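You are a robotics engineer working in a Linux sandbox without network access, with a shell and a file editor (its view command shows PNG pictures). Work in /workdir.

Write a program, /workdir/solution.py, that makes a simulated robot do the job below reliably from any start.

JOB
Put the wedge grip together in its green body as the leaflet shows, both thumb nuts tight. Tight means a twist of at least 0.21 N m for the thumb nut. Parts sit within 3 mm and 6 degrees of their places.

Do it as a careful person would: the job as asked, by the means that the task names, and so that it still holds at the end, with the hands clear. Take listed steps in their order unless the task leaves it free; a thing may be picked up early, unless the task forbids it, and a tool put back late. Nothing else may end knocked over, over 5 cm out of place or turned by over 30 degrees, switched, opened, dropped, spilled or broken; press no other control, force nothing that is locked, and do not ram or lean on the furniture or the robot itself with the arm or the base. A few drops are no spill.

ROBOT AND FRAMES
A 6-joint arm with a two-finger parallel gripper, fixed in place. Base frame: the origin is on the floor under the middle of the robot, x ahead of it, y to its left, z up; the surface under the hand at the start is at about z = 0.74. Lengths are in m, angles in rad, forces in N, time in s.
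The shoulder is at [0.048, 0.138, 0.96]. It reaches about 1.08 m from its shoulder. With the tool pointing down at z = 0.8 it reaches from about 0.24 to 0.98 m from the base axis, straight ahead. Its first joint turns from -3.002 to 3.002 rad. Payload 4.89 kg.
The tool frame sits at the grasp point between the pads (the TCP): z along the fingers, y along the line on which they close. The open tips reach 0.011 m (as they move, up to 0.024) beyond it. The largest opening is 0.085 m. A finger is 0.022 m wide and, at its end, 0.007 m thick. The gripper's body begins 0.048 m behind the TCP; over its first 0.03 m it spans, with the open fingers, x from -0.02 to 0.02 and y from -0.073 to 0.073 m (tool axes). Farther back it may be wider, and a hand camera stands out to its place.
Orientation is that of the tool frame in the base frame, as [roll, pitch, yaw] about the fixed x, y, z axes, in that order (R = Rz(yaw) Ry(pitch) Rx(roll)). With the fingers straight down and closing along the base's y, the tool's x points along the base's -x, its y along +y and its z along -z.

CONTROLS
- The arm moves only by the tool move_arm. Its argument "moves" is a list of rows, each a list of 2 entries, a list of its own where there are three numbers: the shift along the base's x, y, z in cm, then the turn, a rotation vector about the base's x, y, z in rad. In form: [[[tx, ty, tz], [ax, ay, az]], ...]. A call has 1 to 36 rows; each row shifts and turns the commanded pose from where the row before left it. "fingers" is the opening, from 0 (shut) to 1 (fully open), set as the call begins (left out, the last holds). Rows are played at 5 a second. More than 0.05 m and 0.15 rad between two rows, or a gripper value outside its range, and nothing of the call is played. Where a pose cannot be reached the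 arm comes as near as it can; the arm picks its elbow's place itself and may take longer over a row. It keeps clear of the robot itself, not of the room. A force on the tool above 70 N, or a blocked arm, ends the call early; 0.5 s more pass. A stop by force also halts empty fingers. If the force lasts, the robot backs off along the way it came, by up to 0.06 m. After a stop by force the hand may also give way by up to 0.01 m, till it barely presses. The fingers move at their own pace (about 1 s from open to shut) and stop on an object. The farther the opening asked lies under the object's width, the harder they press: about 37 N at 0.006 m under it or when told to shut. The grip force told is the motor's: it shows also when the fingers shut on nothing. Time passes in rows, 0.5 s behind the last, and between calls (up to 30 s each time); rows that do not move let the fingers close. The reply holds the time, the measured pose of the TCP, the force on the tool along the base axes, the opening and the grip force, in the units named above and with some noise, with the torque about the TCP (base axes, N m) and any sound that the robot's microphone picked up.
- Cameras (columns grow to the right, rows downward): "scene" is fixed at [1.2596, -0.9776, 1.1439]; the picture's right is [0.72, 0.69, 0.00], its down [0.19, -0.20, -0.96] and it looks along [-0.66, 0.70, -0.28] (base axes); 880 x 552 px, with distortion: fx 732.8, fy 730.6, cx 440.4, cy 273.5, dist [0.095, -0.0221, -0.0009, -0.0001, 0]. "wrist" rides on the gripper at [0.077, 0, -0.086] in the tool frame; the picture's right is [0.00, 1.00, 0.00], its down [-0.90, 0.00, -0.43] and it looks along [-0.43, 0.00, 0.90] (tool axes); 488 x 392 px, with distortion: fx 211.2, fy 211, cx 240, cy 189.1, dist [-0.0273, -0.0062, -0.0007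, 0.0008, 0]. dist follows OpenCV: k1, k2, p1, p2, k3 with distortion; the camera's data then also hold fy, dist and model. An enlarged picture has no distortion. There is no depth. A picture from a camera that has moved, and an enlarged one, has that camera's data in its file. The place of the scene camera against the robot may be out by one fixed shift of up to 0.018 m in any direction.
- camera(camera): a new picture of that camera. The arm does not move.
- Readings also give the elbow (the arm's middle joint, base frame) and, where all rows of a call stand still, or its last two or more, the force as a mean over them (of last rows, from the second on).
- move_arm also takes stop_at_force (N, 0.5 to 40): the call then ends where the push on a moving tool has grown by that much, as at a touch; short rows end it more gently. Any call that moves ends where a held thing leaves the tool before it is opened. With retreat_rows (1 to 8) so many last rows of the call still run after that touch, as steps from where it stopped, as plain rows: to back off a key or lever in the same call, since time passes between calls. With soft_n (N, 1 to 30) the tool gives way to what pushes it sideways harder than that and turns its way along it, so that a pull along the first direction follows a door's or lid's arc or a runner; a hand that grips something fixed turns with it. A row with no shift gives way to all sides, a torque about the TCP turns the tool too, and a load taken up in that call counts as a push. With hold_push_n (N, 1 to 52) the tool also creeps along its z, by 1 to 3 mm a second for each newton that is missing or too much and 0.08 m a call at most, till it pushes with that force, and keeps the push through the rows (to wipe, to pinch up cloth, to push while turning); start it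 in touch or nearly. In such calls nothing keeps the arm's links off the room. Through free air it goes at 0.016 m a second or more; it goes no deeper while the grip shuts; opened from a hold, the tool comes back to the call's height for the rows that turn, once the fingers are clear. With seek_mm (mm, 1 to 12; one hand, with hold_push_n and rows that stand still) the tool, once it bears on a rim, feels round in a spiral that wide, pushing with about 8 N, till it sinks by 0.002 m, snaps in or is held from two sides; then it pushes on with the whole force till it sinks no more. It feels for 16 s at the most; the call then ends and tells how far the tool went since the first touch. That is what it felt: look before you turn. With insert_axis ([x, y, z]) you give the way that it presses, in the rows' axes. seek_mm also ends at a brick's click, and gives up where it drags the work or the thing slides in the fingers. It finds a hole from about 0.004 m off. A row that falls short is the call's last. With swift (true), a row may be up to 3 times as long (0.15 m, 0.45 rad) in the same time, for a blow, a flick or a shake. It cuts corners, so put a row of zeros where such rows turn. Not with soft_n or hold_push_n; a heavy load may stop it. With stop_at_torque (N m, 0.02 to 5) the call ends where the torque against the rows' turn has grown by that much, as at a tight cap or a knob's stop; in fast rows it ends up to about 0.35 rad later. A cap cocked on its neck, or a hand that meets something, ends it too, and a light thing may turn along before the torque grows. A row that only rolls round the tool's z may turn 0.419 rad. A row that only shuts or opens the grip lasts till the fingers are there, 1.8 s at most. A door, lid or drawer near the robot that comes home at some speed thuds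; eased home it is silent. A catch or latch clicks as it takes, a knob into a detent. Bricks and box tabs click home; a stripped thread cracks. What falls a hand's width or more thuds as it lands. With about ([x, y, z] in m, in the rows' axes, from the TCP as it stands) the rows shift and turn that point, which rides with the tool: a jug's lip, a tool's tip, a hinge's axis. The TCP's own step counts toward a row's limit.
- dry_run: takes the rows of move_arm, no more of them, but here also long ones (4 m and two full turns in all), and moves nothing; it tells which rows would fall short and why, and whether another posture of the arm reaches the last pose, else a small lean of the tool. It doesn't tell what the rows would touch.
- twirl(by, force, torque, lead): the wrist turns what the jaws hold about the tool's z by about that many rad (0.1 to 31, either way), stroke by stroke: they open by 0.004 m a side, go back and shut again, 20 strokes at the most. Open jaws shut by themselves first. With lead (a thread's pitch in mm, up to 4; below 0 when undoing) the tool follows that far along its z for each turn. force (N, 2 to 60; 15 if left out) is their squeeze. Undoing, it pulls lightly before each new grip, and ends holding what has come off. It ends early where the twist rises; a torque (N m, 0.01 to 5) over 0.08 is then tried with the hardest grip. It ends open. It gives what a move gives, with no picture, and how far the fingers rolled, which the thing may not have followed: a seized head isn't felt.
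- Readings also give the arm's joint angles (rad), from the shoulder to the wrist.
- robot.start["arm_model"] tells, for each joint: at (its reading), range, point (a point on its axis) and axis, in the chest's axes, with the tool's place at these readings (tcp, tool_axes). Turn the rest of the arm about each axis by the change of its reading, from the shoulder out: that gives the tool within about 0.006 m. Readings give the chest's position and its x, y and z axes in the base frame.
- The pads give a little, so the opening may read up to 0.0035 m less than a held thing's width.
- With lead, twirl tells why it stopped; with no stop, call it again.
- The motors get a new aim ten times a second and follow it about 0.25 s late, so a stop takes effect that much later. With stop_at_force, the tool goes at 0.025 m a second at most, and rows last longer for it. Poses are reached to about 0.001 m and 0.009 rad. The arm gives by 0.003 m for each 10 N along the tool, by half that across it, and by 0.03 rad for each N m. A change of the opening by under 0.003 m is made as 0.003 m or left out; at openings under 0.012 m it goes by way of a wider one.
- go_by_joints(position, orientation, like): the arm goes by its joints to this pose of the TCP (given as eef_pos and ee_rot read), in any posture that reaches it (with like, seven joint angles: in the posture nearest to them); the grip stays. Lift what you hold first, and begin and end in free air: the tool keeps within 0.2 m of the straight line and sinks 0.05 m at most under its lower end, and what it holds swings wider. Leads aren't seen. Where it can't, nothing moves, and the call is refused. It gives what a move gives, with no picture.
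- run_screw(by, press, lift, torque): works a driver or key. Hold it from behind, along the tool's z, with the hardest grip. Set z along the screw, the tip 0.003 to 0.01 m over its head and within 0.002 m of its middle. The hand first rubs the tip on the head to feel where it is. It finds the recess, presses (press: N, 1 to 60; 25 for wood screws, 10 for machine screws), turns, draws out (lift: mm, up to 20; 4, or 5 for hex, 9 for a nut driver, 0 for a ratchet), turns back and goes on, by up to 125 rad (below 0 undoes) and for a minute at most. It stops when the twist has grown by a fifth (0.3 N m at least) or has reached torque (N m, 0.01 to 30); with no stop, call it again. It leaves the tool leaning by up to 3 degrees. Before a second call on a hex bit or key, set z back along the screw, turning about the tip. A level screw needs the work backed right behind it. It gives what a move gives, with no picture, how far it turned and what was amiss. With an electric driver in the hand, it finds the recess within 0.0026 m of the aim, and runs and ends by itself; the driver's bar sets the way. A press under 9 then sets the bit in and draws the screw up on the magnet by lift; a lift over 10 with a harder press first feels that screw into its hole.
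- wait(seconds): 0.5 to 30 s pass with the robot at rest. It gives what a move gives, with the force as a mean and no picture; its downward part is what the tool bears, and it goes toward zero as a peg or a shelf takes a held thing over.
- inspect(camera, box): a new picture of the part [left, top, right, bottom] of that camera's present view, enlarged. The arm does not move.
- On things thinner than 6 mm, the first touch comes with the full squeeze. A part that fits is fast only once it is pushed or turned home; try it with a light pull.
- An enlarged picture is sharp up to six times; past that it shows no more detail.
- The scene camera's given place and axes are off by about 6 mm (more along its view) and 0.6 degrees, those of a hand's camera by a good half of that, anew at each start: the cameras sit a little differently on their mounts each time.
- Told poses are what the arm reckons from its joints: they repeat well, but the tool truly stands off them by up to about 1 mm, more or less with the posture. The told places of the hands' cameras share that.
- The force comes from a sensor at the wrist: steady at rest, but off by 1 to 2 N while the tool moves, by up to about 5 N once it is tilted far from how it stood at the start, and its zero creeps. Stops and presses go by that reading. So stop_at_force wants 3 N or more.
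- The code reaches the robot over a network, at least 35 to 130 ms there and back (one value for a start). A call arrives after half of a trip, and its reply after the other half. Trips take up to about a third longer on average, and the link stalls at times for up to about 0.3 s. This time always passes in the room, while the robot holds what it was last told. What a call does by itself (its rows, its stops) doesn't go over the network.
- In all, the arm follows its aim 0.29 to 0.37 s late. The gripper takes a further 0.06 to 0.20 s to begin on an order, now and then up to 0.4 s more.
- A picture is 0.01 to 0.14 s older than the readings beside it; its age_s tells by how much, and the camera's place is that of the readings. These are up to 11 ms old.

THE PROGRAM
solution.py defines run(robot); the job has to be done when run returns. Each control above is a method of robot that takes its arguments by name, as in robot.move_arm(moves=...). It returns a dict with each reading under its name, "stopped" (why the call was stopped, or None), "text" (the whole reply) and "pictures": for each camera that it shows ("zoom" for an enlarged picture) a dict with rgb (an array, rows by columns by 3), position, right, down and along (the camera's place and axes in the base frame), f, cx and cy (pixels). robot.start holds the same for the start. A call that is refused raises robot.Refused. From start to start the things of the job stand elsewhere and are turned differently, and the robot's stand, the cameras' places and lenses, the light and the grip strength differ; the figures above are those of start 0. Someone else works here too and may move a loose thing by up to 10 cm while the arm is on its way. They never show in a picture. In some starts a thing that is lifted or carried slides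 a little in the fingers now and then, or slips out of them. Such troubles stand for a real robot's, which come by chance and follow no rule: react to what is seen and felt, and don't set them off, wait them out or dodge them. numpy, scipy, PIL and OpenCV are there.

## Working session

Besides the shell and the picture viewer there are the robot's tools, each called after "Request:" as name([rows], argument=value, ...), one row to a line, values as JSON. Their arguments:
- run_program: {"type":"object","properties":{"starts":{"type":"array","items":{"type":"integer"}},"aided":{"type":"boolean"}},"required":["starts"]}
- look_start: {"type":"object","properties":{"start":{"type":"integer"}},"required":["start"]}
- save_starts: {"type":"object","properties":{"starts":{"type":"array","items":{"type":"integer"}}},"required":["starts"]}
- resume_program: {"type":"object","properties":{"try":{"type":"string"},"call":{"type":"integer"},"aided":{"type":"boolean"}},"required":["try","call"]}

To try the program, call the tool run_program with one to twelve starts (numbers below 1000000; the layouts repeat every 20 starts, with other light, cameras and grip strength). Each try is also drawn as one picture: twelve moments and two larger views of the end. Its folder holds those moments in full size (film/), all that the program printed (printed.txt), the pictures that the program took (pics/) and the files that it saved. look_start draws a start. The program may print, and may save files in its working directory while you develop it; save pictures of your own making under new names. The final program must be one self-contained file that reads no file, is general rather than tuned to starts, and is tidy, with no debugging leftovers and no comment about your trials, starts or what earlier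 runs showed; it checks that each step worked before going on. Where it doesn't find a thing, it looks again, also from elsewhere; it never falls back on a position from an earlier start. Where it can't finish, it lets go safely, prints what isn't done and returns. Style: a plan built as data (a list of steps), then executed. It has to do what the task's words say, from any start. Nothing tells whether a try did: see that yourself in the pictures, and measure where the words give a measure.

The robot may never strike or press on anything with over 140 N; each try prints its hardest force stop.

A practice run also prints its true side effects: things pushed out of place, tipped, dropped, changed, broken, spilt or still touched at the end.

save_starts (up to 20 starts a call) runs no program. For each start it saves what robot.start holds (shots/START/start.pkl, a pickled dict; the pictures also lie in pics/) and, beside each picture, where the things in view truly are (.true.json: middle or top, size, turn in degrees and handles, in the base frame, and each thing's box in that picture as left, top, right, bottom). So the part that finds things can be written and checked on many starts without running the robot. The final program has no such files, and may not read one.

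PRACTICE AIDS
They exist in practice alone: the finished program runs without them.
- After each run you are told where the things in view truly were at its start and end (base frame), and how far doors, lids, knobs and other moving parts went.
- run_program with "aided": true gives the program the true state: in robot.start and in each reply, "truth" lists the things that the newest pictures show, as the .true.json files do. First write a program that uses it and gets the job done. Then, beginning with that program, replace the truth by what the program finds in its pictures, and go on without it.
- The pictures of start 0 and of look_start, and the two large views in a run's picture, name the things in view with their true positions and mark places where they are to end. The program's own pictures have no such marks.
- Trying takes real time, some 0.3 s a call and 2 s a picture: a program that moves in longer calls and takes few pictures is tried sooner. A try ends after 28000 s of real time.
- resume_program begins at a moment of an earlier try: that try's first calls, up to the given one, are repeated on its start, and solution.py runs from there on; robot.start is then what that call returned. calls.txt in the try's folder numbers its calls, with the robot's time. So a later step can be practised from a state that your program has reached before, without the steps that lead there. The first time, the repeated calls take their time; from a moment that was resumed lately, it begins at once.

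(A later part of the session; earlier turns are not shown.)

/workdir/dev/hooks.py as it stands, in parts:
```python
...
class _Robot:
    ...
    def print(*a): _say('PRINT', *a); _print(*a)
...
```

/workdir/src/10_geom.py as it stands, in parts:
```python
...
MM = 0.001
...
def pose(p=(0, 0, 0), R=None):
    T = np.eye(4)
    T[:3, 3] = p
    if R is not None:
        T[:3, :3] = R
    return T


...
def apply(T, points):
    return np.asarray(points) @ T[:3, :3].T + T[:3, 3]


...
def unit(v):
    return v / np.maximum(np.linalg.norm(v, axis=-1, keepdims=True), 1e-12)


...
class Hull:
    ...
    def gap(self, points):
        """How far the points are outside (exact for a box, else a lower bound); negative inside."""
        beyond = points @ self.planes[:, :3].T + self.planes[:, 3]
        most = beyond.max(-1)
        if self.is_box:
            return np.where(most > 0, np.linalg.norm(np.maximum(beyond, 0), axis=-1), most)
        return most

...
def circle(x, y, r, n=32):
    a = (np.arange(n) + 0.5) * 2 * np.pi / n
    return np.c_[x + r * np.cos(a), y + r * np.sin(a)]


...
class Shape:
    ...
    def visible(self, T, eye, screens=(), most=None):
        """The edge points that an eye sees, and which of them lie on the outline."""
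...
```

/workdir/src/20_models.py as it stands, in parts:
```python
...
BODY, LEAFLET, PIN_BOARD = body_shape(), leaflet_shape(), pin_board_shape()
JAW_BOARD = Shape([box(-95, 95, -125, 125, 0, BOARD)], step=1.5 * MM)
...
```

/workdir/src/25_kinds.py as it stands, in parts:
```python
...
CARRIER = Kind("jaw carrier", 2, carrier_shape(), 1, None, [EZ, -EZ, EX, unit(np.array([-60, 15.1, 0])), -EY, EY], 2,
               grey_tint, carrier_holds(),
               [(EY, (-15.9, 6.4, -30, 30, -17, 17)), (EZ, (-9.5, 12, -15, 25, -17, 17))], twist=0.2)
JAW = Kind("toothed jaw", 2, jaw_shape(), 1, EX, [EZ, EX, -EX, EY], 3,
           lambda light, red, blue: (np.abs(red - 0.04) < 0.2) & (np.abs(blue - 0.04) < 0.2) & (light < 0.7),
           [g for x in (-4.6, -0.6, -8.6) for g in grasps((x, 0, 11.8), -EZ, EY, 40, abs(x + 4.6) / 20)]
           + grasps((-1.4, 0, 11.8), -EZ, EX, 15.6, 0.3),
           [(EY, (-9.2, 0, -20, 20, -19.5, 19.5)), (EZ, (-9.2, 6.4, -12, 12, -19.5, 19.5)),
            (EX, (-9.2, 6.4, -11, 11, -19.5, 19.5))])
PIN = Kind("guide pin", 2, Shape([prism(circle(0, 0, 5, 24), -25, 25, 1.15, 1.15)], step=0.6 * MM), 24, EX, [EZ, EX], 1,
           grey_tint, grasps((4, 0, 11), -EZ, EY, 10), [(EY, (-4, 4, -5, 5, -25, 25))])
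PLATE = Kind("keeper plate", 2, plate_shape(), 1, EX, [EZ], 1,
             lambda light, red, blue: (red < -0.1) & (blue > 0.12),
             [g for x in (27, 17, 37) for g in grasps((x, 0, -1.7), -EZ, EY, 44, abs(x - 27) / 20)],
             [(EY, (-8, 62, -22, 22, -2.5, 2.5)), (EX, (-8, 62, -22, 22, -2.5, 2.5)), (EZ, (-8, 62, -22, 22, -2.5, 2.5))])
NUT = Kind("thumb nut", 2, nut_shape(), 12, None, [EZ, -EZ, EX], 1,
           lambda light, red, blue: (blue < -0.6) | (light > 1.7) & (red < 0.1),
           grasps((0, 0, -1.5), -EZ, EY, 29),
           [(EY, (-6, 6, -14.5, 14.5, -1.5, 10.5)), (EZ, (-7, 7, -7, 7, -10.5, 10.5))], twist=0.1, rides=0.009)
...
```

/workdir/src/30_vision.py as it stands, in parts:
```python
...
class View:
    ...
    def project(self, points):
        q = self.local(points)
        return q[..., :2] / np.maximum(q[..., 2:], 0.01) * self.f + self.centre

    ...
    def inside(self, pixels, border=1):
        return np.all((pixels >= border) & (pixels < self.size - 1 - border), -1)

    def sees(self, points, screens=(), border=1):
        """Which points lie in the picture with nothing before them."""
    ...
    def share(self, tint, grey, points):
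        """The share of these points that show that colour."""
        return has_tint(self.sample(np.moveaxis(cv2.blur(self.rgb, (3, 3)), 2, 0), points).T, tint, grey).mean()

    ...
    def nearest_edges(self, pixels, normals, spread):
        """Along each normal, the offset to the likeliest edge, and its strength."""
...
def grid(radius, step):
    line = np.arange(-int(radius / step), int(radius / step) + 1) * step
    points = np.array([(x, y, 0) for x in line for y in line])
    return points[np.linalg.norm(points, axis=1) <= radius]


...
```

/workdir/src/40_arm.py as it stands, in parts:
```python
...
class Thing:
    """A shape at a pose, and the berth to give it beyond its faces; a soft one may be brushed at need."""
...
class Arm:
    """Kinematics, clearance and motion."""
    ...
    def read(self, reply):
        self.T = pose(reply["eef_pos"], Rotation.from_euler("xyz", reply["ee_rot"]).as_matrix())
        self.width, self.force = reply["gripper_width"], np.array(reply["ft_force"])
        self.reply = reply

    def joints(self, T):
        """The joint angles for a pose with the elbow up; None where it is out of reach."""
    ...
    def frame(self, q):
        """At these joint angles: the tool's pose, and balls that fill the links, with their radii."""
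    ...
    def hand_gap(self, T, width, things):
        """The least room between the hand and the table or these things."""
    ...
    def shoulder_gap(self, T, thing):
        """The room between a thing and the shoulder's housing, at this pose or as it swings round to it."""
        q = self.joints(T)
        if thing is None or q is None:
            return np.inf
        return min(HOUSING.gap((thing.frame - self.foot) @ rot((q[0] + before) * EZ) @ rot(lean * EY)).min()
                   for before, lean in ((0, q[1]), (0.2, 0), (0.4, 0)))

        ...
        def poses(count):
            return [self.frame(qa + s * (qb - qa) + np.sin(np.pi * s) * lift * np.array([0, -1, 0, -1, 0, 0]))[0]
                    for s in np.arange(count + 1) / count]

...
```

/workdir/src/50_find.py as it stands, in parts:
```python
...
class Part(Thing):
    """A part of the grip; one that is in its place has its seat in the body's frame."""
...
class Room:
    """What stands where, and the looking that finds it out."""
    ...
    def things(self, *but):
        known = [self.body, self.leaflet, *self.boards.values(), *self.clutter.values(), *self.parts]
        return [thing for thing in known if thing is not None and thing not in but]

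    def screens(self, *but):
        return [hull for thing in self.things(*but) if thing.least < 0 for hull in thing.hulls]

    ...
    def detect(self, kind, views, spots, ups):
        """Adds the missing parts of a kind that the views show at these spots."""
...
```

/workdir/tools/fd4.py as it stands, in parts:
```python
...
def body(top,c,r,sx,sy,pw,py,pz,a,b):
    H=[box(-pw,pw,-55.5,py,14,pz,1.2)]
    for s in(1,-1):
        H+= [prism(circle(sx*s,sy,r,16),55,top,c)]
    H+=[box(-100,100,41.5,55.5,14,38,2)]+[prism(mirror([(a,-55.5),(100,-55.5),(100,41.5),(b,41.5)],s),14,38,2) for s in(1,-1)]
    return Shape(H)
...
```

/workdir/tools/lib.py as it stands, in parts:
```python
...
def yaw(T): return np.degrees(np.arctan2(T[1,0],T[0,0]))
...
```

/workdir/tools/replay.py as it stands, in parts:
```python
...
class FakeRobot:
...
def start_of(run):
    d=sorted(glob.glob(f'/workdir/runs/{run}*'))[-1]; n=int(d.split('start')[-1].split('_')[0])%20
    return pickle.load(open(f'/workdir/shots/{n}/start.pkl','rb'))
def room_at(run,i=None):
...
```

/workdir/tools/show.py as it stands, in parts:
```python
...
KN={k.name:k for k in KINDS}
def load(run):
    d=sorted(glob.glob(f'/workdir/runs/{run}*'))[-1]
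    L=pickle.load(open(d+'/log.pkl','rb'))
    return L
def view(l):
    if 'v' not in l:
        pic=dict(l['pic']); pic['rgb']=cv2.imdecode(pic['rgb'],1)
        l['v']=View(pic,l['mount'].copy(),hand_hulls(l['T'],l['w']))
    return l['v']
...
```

```bash
cd /workdir && export OMP_NUM_THREADS=1 && cat tools/drops.py; python tools/drops.py 012 014 015 016 017 018 019 2>&1 | tail -40; cat tools/t_survey.py; du -sh runs; df -h /workdir | tail -1
```

```text
import glob,re,sys,numpy as np
for f in sorted(sum([glob.glob(f'/workdir/runs/{a}*/trace.txt') for a in sys.argv[1:]],[])):
    L=open(f).read().split('\n'); body=None; step=''; t0=p0=None; n=0
    for i,l in enumerate(L):
        m=re.search(r' body \[([^\]]*)\]',l)
        if m: body=np.array(eval(m.group(1)))
        if l.startswith('STEP'): step=l[5:].split('#')[0]
        m=re.search(r' t ([\d.]+) \[([^\]]*)\].* w ([\d.]+)',l)
        if m:
            t,p,w=float(m.group(1)),np.array(eval(m.group(2))),float(m.group(3))
            if "'fingers': 0.0}" in l: t0,p0=t,p; n+=1
            if 'left the tool' in l: print(f.split('/')[-2],step,'pick',n,f'after {t-t0:.1f}s',f'went {np.linalg.norm((p-p0)[:2]):.0f} up {p[2]-p0[2]:.0f} to body {np.linalg.norm((p-body)[:2]):.0f}', l.split()[2], re.search(r'row \d+',l).group(0))
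        if l.startswith('PRINT') and 'left the tool' not in l and 'together' not in l and 'no room' not in l: print(f.split('/')[-2],'   ',l[6:120])
014_start1 left thumb nut  pick 13 after 5.1s went 51 up 48 to body 143 23 row 7
014_start1 left thumb nut  pick 15 after 5.3s went 2 up 56 to body 158 36 row 7
014_start1 left thumb nut  pick 16 after 6.4s went 14 up 27 to body 140 26 row 13
014_start2     pusher block: there is no clear way to the pusher block
014_start3     pusher block: the pusher block has shifted too far in the fingers
014_start3     right jaw carrier: there is no clear way to the jaw carrier
015_start11     right toothed jaw: the fingers met something on their way to the toothed jaw
015_start11     right toothed jaw: the fingers met something on their way to the toothed jaw
015_start11     left toothed jaw: the fingers met something on their way to the toothed jaw
015_start11     left toothed jaw: the fingers met something on their way to the toothed jaw
015_start11     left toothed jaw: the fingers met something on their way to the toothed jaw
015_start11     left toothed jaw: the fingers met something on their way to the toothed jaw
015_start11     left toothed jaw: the fingers met something on their way to the toothed jaw
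015_start11     left toothed jaw: the fingers met something on their way to the toothed jaw
015_start11     left toothed jaw: the fingers met something on their way to the toothed jaw
015_start11     left toothed jaw: the fingers met something on their way to the toothed jaw
015_start11     left toothed jaw: the fingers met something on their way to the toothed jaw
015_start11     left toothed jaw: the fingers met something on their way to the toothed jaw
015_start11     left toothed jaw: the fingers met something on their way to the toothed jaw
015_start11     left toothed jaw: the fingers met something on their way to the toothed jaw
015_start11     left toothed jaw: the fingers met something on their way to the toothed jaw
015_start11     left toothed jaw: the fingers met something on their way to the toothed jaw
015_start11     left toothed jaw: the fingers met something on their way to the toothed jaw
015_start11     left toothed jaw: the fingers met something on their way to the toothed jaw
015_start11     not done: left toothed jaw, right guide pin, left guide pin, right keeper plate, left keeper plate, right thumb nu
015_start6     pusher block: the pusher block was not where it had been seen
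015_start6     left jaw carrier: the jaw carrier has shifted too far in the fingers
015_start8 left toothed jaw  pick 9 after 2.7s went 0 up 39 to body 164 12 row 12
015_start8     left toothed jaw: the toothed jaw has left the fingers
015_start8     left thumb nut: the thumb nut was not where it had been seen
015_start9 left toothed jaw  pick 6 after 5.4s went 26 up 76 to body 115 24 row 7
018_start15     not done: right jaw carrier, left jaw carrier, right toothed jaw, left toothed jaw, right guide pin, left guide pi
018_start17     not done: left keeper plate, right thumb nut, left thumb nut
018_start19 pusher block  pick 2 after 5.2s went 66 up 79 to body 114 21 row 8
018_start19     not done: right jaw carrier, left jaw carrier, right toothed jaw, left toothed jaw, right guide pin, left guide pi
019_start11     right toothed jaw: the fingers shut to 0.000 m on the toothed jaw
019_start11     not done: right toothed jaw, left toothed jaw, right guide pin, left guide pin, right keeper plate, left keeper pl
019_start15 right toothed jaw  pick 5 after 5.9s went 116 up 75 to body 284 31 row 10
019_start15 left toothed jaw  pick 7 after 5.2s went 34 up 51 to body 202 32 row 7
019_start15     right guide pin: the guide pin has shifted too far in the fingers
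exec(open('/workdir/tools/replay.py').read())
import resource,cProfile,pstats
def go(run):
    L,room,i=room_at(run)
    n=next(j for j,l in enumerate(L) if j>8 and l['cam']=='scene')
    views=[view(l) for l in L[:n] if l['cam']=='wrist']
    room.parts=[]; B=room.body.T; t0=time.time()
    if room.grey is None: room.grey=np.median([table_grey(v,B[:3,3]) for v in views if v.whole],0)
    room.find_cloth(views)
    T={}
    loc=room.locate; log=[]
    def loc2(kind,v,spot,*a):
        r=loc(kind,v,spot,*a); log.append((kind.name[:5],round(r[0],2))); return r
    room.locate=loc2
    room.detect_all(views,0)
    tr={(t['name'],tuple(t['centre'])):t for l in L[:n] for t in l['truth'] or []}.values()
    bad=[]
    for p in room.parts:
        e=min([np.linalg.norm(p.middle-t['centre']) for t in tr if t['name']==p.kind.name]+[1])
        if e>.005 or not p.sure: bad.append((p.kind.name,round(e*1000),p.sure))
    print(run,f'{time.time()-t0:.0f}s',resource.getrusage(0).ru_maxrss//1000,'MB found',len(room.parts),bad,' '.join(f'{a}{b}' for a,b in log))
if sys.argv[1]=='p':
    cProfile.run('go(sys.argv[2])','/tmp/p.out'); pstats.Stats('/tmp/p.out').sort_stats('cumtime').print_stats(22)
else:
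    for r in sys.argv[1:]: go(r)
2.5G	runs
/dev/vda        252G  4.0G   78G   5% /
```

```bash
cd /workdir && export OMP_NUM_THREADS=1 && cat > /tmp/t21.py <<'E'
# collects scored candidates (true and false) from the surveys of earlier tries
exec(open('/workdir/tools/replay.py').read())
out=[]
def collect(run,views,ids,room,tr,kinds,spots,tag):
    loc=room.locate
    for kind in kinds:
        keep=room.parts; 
        for hide in (True,False):
            got=[]
            def loc2(k,v,spot,*a):
                r=loc(k,v,spot,*a); got.append((r[1],[ids[views.index(x)] for x in v],r[0])); return (0.0,r[1])
            room.locate=loc2
            room.parts=[p for p in keep if p.kind is not kind or p.seat is not None or not hide]
            room.missing=lambda k:1
            room.detect(kind,views,spots,kind.ups)
            for T,vi,s in got:
                e=min([np.linalg.norm(apply(T,kind.shape.middle)-t['centre']) for t in tr if t['name']==kind.name]+[1])
                out.append(dict(run=run,i=tag,kind=kind.name,T=T,views=vi,old=s,err=e,hide=hide))
        room.parts=keep
    room.locate=loc
for run in sys.argv[2:]:
    L,room,i=room_at(run)
    n=next(j for j,l in enumerate(L) if j>8 and l['cam']=='scene')
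    ids=[j for j in range(n) if L[j]['cam']=='wrist']; views=[view(L[j]) for j in ids]
    B=room.body.T
    if room.grey is None: continue
    tr=list({(t['name'],tuple(t['centre'])):t for l in L[:n] for t in l['truth'] or []}.values())
    spots=grid(0.5,0.004); spots=apply(B,spots[np.abs(spots[:,1])<0.28]+(-0.06,0.05,0))
    t=time.time(); collect(run,views,ids,room,tr,[PIN,NUT,JAW,CARRIER,PLATE],spots,None); print(run,len(out),time.time()-t,flush=True)
pickle.dump(out,open(sys.argv[1],'wb'))
E
(timeout 560 python /tmp/t21.py /tmp/c1.pkl 025_start7 018_start16 015_start8 > /tmp/c1.log 2>&1 &) ; timeout 560 python /tmp/t21.py /tmp/c2.pkl 019_start15 015_start9 014_start1; cat /tmp/c1.log
```

```text
019_start15 48 198.7634723186493
015_start9 93 208.20357012748718
025_start7 47 185.3173213005066
018_start16 92 191.16115260124207
```

```bash
cd /workdir && export OMP_NUM_THREADS=1 && sed -i 's/print(run,len(out),time.time()-t,flush=True)/print(run,len(out),time.time()-t,flush=True); pickle.dump(out,open(sys.argv[1],"wb"))/' /tmp/t21.py && (nohup python /tmp/t21.py /tmp/c1.pkl 025_start7 018_start16 015_start8 019_start15 015_start9 > /tmp/c1.log 2>&1 &) ; cat > /tmp/t20.py <<'E'
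exec(open('/workdir/tools/replay.py').read())
L,room,i=room_at('025',174)
views=[view(L[j]) for j in range(171,175)]
room.parts=[p for p in room.parts if not (p.kind is PIN and p.middle[1]<-0.2)]
loc=room.locate; ims=[]
def loc2(k,v,spot,*a):
    r=loc(k,v,spot,*a); print(spot.round(3),len(v),round(r[0],2),r[1][:3,3].round(3),r[1][:3,2].round(2)); return (0,r[1])
room.locate=loc2
sw=sweep
def sweep(shape,views,poses,shifts,slack,screens=()):
    s=sw(shape,views,poses,shifts,slack,screens)
    if slack==3*MM and s.max()>0.3: print('   lead',(poses[0][:3,3]+shifts[s.max(0).argmax()]).round(3),poses[0][2,2].round(),len(views),s.max().round(2))
    return s
room.detect(PIN,views,np.array([0.7228,-0.1698,.74])+grid(0.2,0.003),PIN.ups)
E
python /tmp/t20.py
```

```text
   lead [ 0.663 -0.062  0.765] 1.0 2 0.31
   lead [ 0.708 -0.365  0.765] 1.0 2 0.41
   lead [ 0.702 -0.365  0.772] 1.0 2 0.42
   lead [ 0.711 -0.302  0.765] 1.0 2 0.39
   lead [ 0.708 -0.293  0.772] 1.0 2 0.53
   lead [ 0.711 -0.269  0.765] 1.0 2 0.38
   lead [ 0.708 -0.278  0.772] 1.0 2 0.51
   lead [ 0.909 -0.218  0.765] 1.0 1 0.48
   lead [ 0.543 -0.254  0.745] 0.0 1 0.44
   lead [ 0.573 -0.254  0.745] 0.0 1 0.44
   lead [ 0.75  -0.293  0.745] 0.0 2 0.44
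   lead [ 0.708 -0.311  0.752] 0.0 2 0.35
   lead [ 0.768 -0.158  0.745] 0.0 2 0.68
   lead [ 0.771 -0.155  0.745] 0.0 2 0.69
[ 0.771 -0.155  0.74 ] 2 0.63 [ 0.768 -0.155  0.745] [-0.93 -0.36  0.  ]
[ 0.708 -0.293  0.747] 2 0.72 [ 0.712 -0.306  0.752] [-0.05 -1.    0.  ]
[ 0.708 -0.278  0.747] 2 0.7 [ 0.713 -0.293  0.752] [-0.05 -1.    0.  ]
[ 0.909 -0.218  0.74 ] 1 -0.06 [ 0.906 -0.227  0.765] [0.01 0.24 0.97]
[ 0.543 -0.254  0.74 ] 1 0.51 [ 0.545 -0.255  0.745] [-1.    0.06 -0.  ]
```

```bash
cd /workdir && export OMP_NUM_THREADS=1 && cat > /tmp/t22.py <<'E'
exec(open('/workdir/tools/replay.py').read())
L,room,i=room_at('025',26)
arm=room.arm
def P(p,e): return pose(np.array(p)/1000,Rotation.from_euler('xyz',e,degrees=True).as_matrix())
print('leaf',room.leaflet.T[:3,3],yaw(room.leaflet.T))
for T in (P([477.6,-304.7,801.7],[180,15,-105.1]),P([479.3,-307.5,806.8],[180,15,-105.1]),P([477.4,-304.8,780.6],[180,30,-104.9])):
    q=arm.joints(T); _,balls,radii=arm.frame(q)
    g=np.min([h.gap(balls) for h in room.leaflet.hulls],0)-radii
    print(q.round(3),'gap',g.min().round(4),g.argmin(),balls[g.argmin()],'shoulder',round(arm.shoulder_gap(T,room.leaflet),4),'hand',arm.hand_gap(T,0.035,[room.leaflet]))
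for j in (26,27,28,29,30,31,34): print(j,[(t['centre'],t['yaw']) for t in L[j]['truth'] if 'leaflet' in t['name']])
E
python /tmp/t22.py; cat runs/025_start7/printed.txt | tail -5; python tools/show.py 025 27r 29r 31r 26r
```

```text
leaf [ 0.3654 -0.1351  0.7398] 87.97412875215485
[-0.988  0.413  2.015  2.252  1.376 -2.312] gap 0.0044 54 [ 0.3048 -0.3504  1.0529] shoulder 0.0437 hand 0.0028064502721925075
[-0.988  0.409  2.003  2.235  1.376 -2.313] gap 0.0099 54 [ 0.3065 -0.3532  1.058 ] shoulder 0.0437 hand 0.006912276262311391
[-1.066  0.52   1.922  2.048  1.217 -2.448] gap 0.0076 56 [ 0.3373 -0.3765  1.0286] shoulder 0.0372 hand -0.002401333167706187
26 [([0.365, -0.135, 0.873], 88.0)]
27 [([0.365, -0.135, 0.873], 88.0)]
28 [([0.364, -0.134, 0.873], 88.0)]
29 [([0.364, -0.134, 0.873], 88.0)]
30 [([0.364, -0.133, 0.873], 88.0)]
31 [([0.364, -0.133, 0.873], 88.0)]
34 [([0.364, -0.133, 0.873], 88.0)]
left guide pin: there is no room to take the guide pin
left guide pin: there is no room to take the guide pin
left guide pin: there is no room to take the guide pin
left guide pin: there is no room to take the guide pin
not done: left guide pin, right keeper plate, left keeper plate, right thumb nut, left thumb nut
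```

```bash
cd /workdir && export OMP_NUM_THREADS=1 && cat /tmp/t9.py; cat > /tmp/feat.py <<'E'
def features(room,kind,views,T,screens,but=()):
    shape=kind.shape; W=[];H=[];N=[];R=[];F=[]
    for view in views:
        index, rim = shape.visible(T, view.eye, view.hand+list(screens), 1500)
        points = apply(T, shape.points[index]); pixels=view.project(points)
        d=(view.project(points + 1e-4 * shape.tangents[index] @ T[:3, :3].T) - pixels)/1e-4
        along=unit(d); normals=np.c_[-along[:, 1], along[:, 0]]
        keep=view.inside(pixels,3)
        if not keep.any(): continue
        scale=view.scale(points.mean(0)); width=max(.0004*scale,.8)
        off,st=view.nearest_edges(pixels[keep],normals[keep],width)
        H.append(np.minimum(2*st,1)/(1+(off/width)**4)); R.append(rim[keep])
        W.append(np.full(keep.sum(),min(1.5*shape.step*scale,1))); F.append(np.minimum(np.linalg.norm(d[keep],axis=1)/scale,1))
        n=normals[keep]*np.sign(np.sum(normals[keep]*(pixels[keep]-view.project(apply(T,shape.middle))),1))[:,None]
        N.append(n)
    if not H: return None
    f={}
    old=sum((w*np.where(r,1,.4)*h).sum() for w,r,h in zip(W,R,H))/(15+sum((w*np.where(r,1,.4)).sum() for w,r in zip(W,R)))
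    fs=sum((k*w*np.where(r,1,.4)*h).sum() for w,r,h,k in zip(W,R,H,F))/(15+sum((k*w*np.where(r,1,.4)).sum() for w,r,k in zip(W,R,F)))
    ways=circle(0,0,1,12); weak=[]
    for w,r,h,k,n in zip(W,R,H,F,N):
        ww=(k*w*np.where(r,1,.4))[:,None]*np.maximum(n@ways.T,0)**4
        weak.append(((h@ww+2*fs)/(ww.sum(0)+2)).min())
    shares=[];vis=[]
    for view in views:
        inner = apply(T, 0.75 * (shape.frame - shape.middle) + shape.middle)
        s=view.sees(inner, screens); vis.append(s.mean()); inner=inner[s]
        if len(inner)>10: shares.append(view.share(kind.tint,room.grey,inner))
    fr=apply(T,shape.frame)
    pen=min(min(h.gap(fr).min() for h in t.hulls) for t in room.things(*but) if t.least<0)
    return dict(old=old,fs=fs,weak=np.mean(weak),smax=max(shares+[0]),smin=min(shares+[1]),vis=max(vis),pen=pen*1000)
E
cat > /tmp/t23.py <<'E'
exec(open('/workdir/tools/replay.py').read()); exec(open('/tmp/feat.py').read())
rows=[]
for run in sys.argv[2:]:
    L=load(run); tr={}
    for i,l in enumerate(L):
        if l['cam']=='wrist' and l.get('fits') and 'room' in l and l['truth']:
            n,T=l['fits'][-1]; kind=KN[n]; m=apply(T,kind.shape.middle)
            if np.linalg.norm((m-l['T'][:3,3]))<0.045 and l['w']<0.05 and abs(((m-l['T'][:3,3])@l['T'][:3,:3])[2])<0.04: continue
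            r=l['room']; arm=Arm(FakeRobot(start_of(run))); room=Room(arm,None); room.body=Thing(BODY,r['body']); room.grey=r['grey']
            room.boards={k:Thing({-1:JAW_BOARD,1:PIN_BOARD}[k],S,.0005) for k,S in r['boards'].items()}
            me=[s for nn,S,s in r['parts'] if nn==n and np.linalg.norm(S[:3,3]-T[:3,3])<0.012]
            if me and me[0] is not None: continue
            room.parts=[Part(KN[nn],S) for nn,S,s in r['parts'] if not (nn==n and np.linalg.norm(S[:3,3]-T[:3,3])<0.012)]
            e=min([np.linalg.norm(m-t['centre']) for t in l['truth'] if t['name']==n]+[1])
            f=features(room,kind,[view(l)],T,room.screens()); l.pop('v')
            if f: rows.append(dict(f,run=run,i=i,kind=n,err=e))
pickle.dump(rows,open(sys.argv[1],'wb'))
E
time python /tmp/t23.py /tmp/e1.pkl 025_start7 018_start16 015_start8 019_start15 015_start9 014_start1 019_start17 019_start19 017_start0 017_start3 015_start10 015_start4 015_start6; cat /tmp/c1.log
```

```text
exec(open('/workdir/tools/replay.py').read())
for run,idx,kind in (('018_start15',None,CARRIER),('018_start19',None,CARRIER),('015_start11',75,JAW)):
    L,room,i=room_at(run,idx or len(load(run))-1); arm=room.arm; pl=Planner(arm,room)
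    part=max((p for p in room.parts if p.kind is kind and p.seat is None),key=lambda p:p.middle[0])
    for step in [s for s in PLAN if s.kind is kind]:
        t=time.time(); m=pl.choose(part,room.body.T@step.seat)
        if m is None: print(run,None); continue
        T=m.start@m.grasp.pose; th=room.things(part)
        print(run,f'{time.time()-t:.1f}s cost {m.cost:.2f} {m.grasp.cost:.2f} w {m.grasp.width:.3f} open {m.opening:.3f} gap {arm.arm_gap(T,th):.4f} hand {arm.hand_gap(T,m.opening,th):.4f}',arm.joints(T),T[:3,3],T[:3,2],m.end[2,:3])
    t=time.time(); d=pl.drag(part); th=room.things(part)
    print('drag',time.time()-t, d and (d[0][:3,3],d[0][:3,2],d[1],arm.joints(d[0]),arm.arm_gap(d[0],th),arm.hand_gap(d[0],0,th)))
L,room,i=room_at('019_start11',55); arm=room.arm; pl=Planner(arm,room); kind=JAW
part=min((p for p in room.parts if p.kind is kind and p.seat is None),key=lambda p:p.middle[0])
seat=room.body.T@PLAN[3].seat
for k in range(4):
    t=time.time(); m=pl.choose(part,seat); T=m.start@m.grasp.pose
    print(f'{time.time()-t:.1f}s cost {m.cost:.2f} {m.grasp.cost:.2f} w {m.grasp.width:.3f}',T[:3,3],T[:3,2],m.end[2,:3],(m.end@m.grasp.pose)[:3,2],m.seats)
    if m.seats: break
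    part.put(m.end)
025_start7 47 185.27959156036377Traceback (most recent call last):
  File "/tmp/t23.py", line 4, in <module>
    L=load(run); tr={}
  File "<string>", line 6, in load
FileNotFoundError: [Errno 2] No such file or directory: '/workdir/runs/017_start0/log.pkl'

real	0m4.040s
user	0m3.807s
sys	0m0.187s
```

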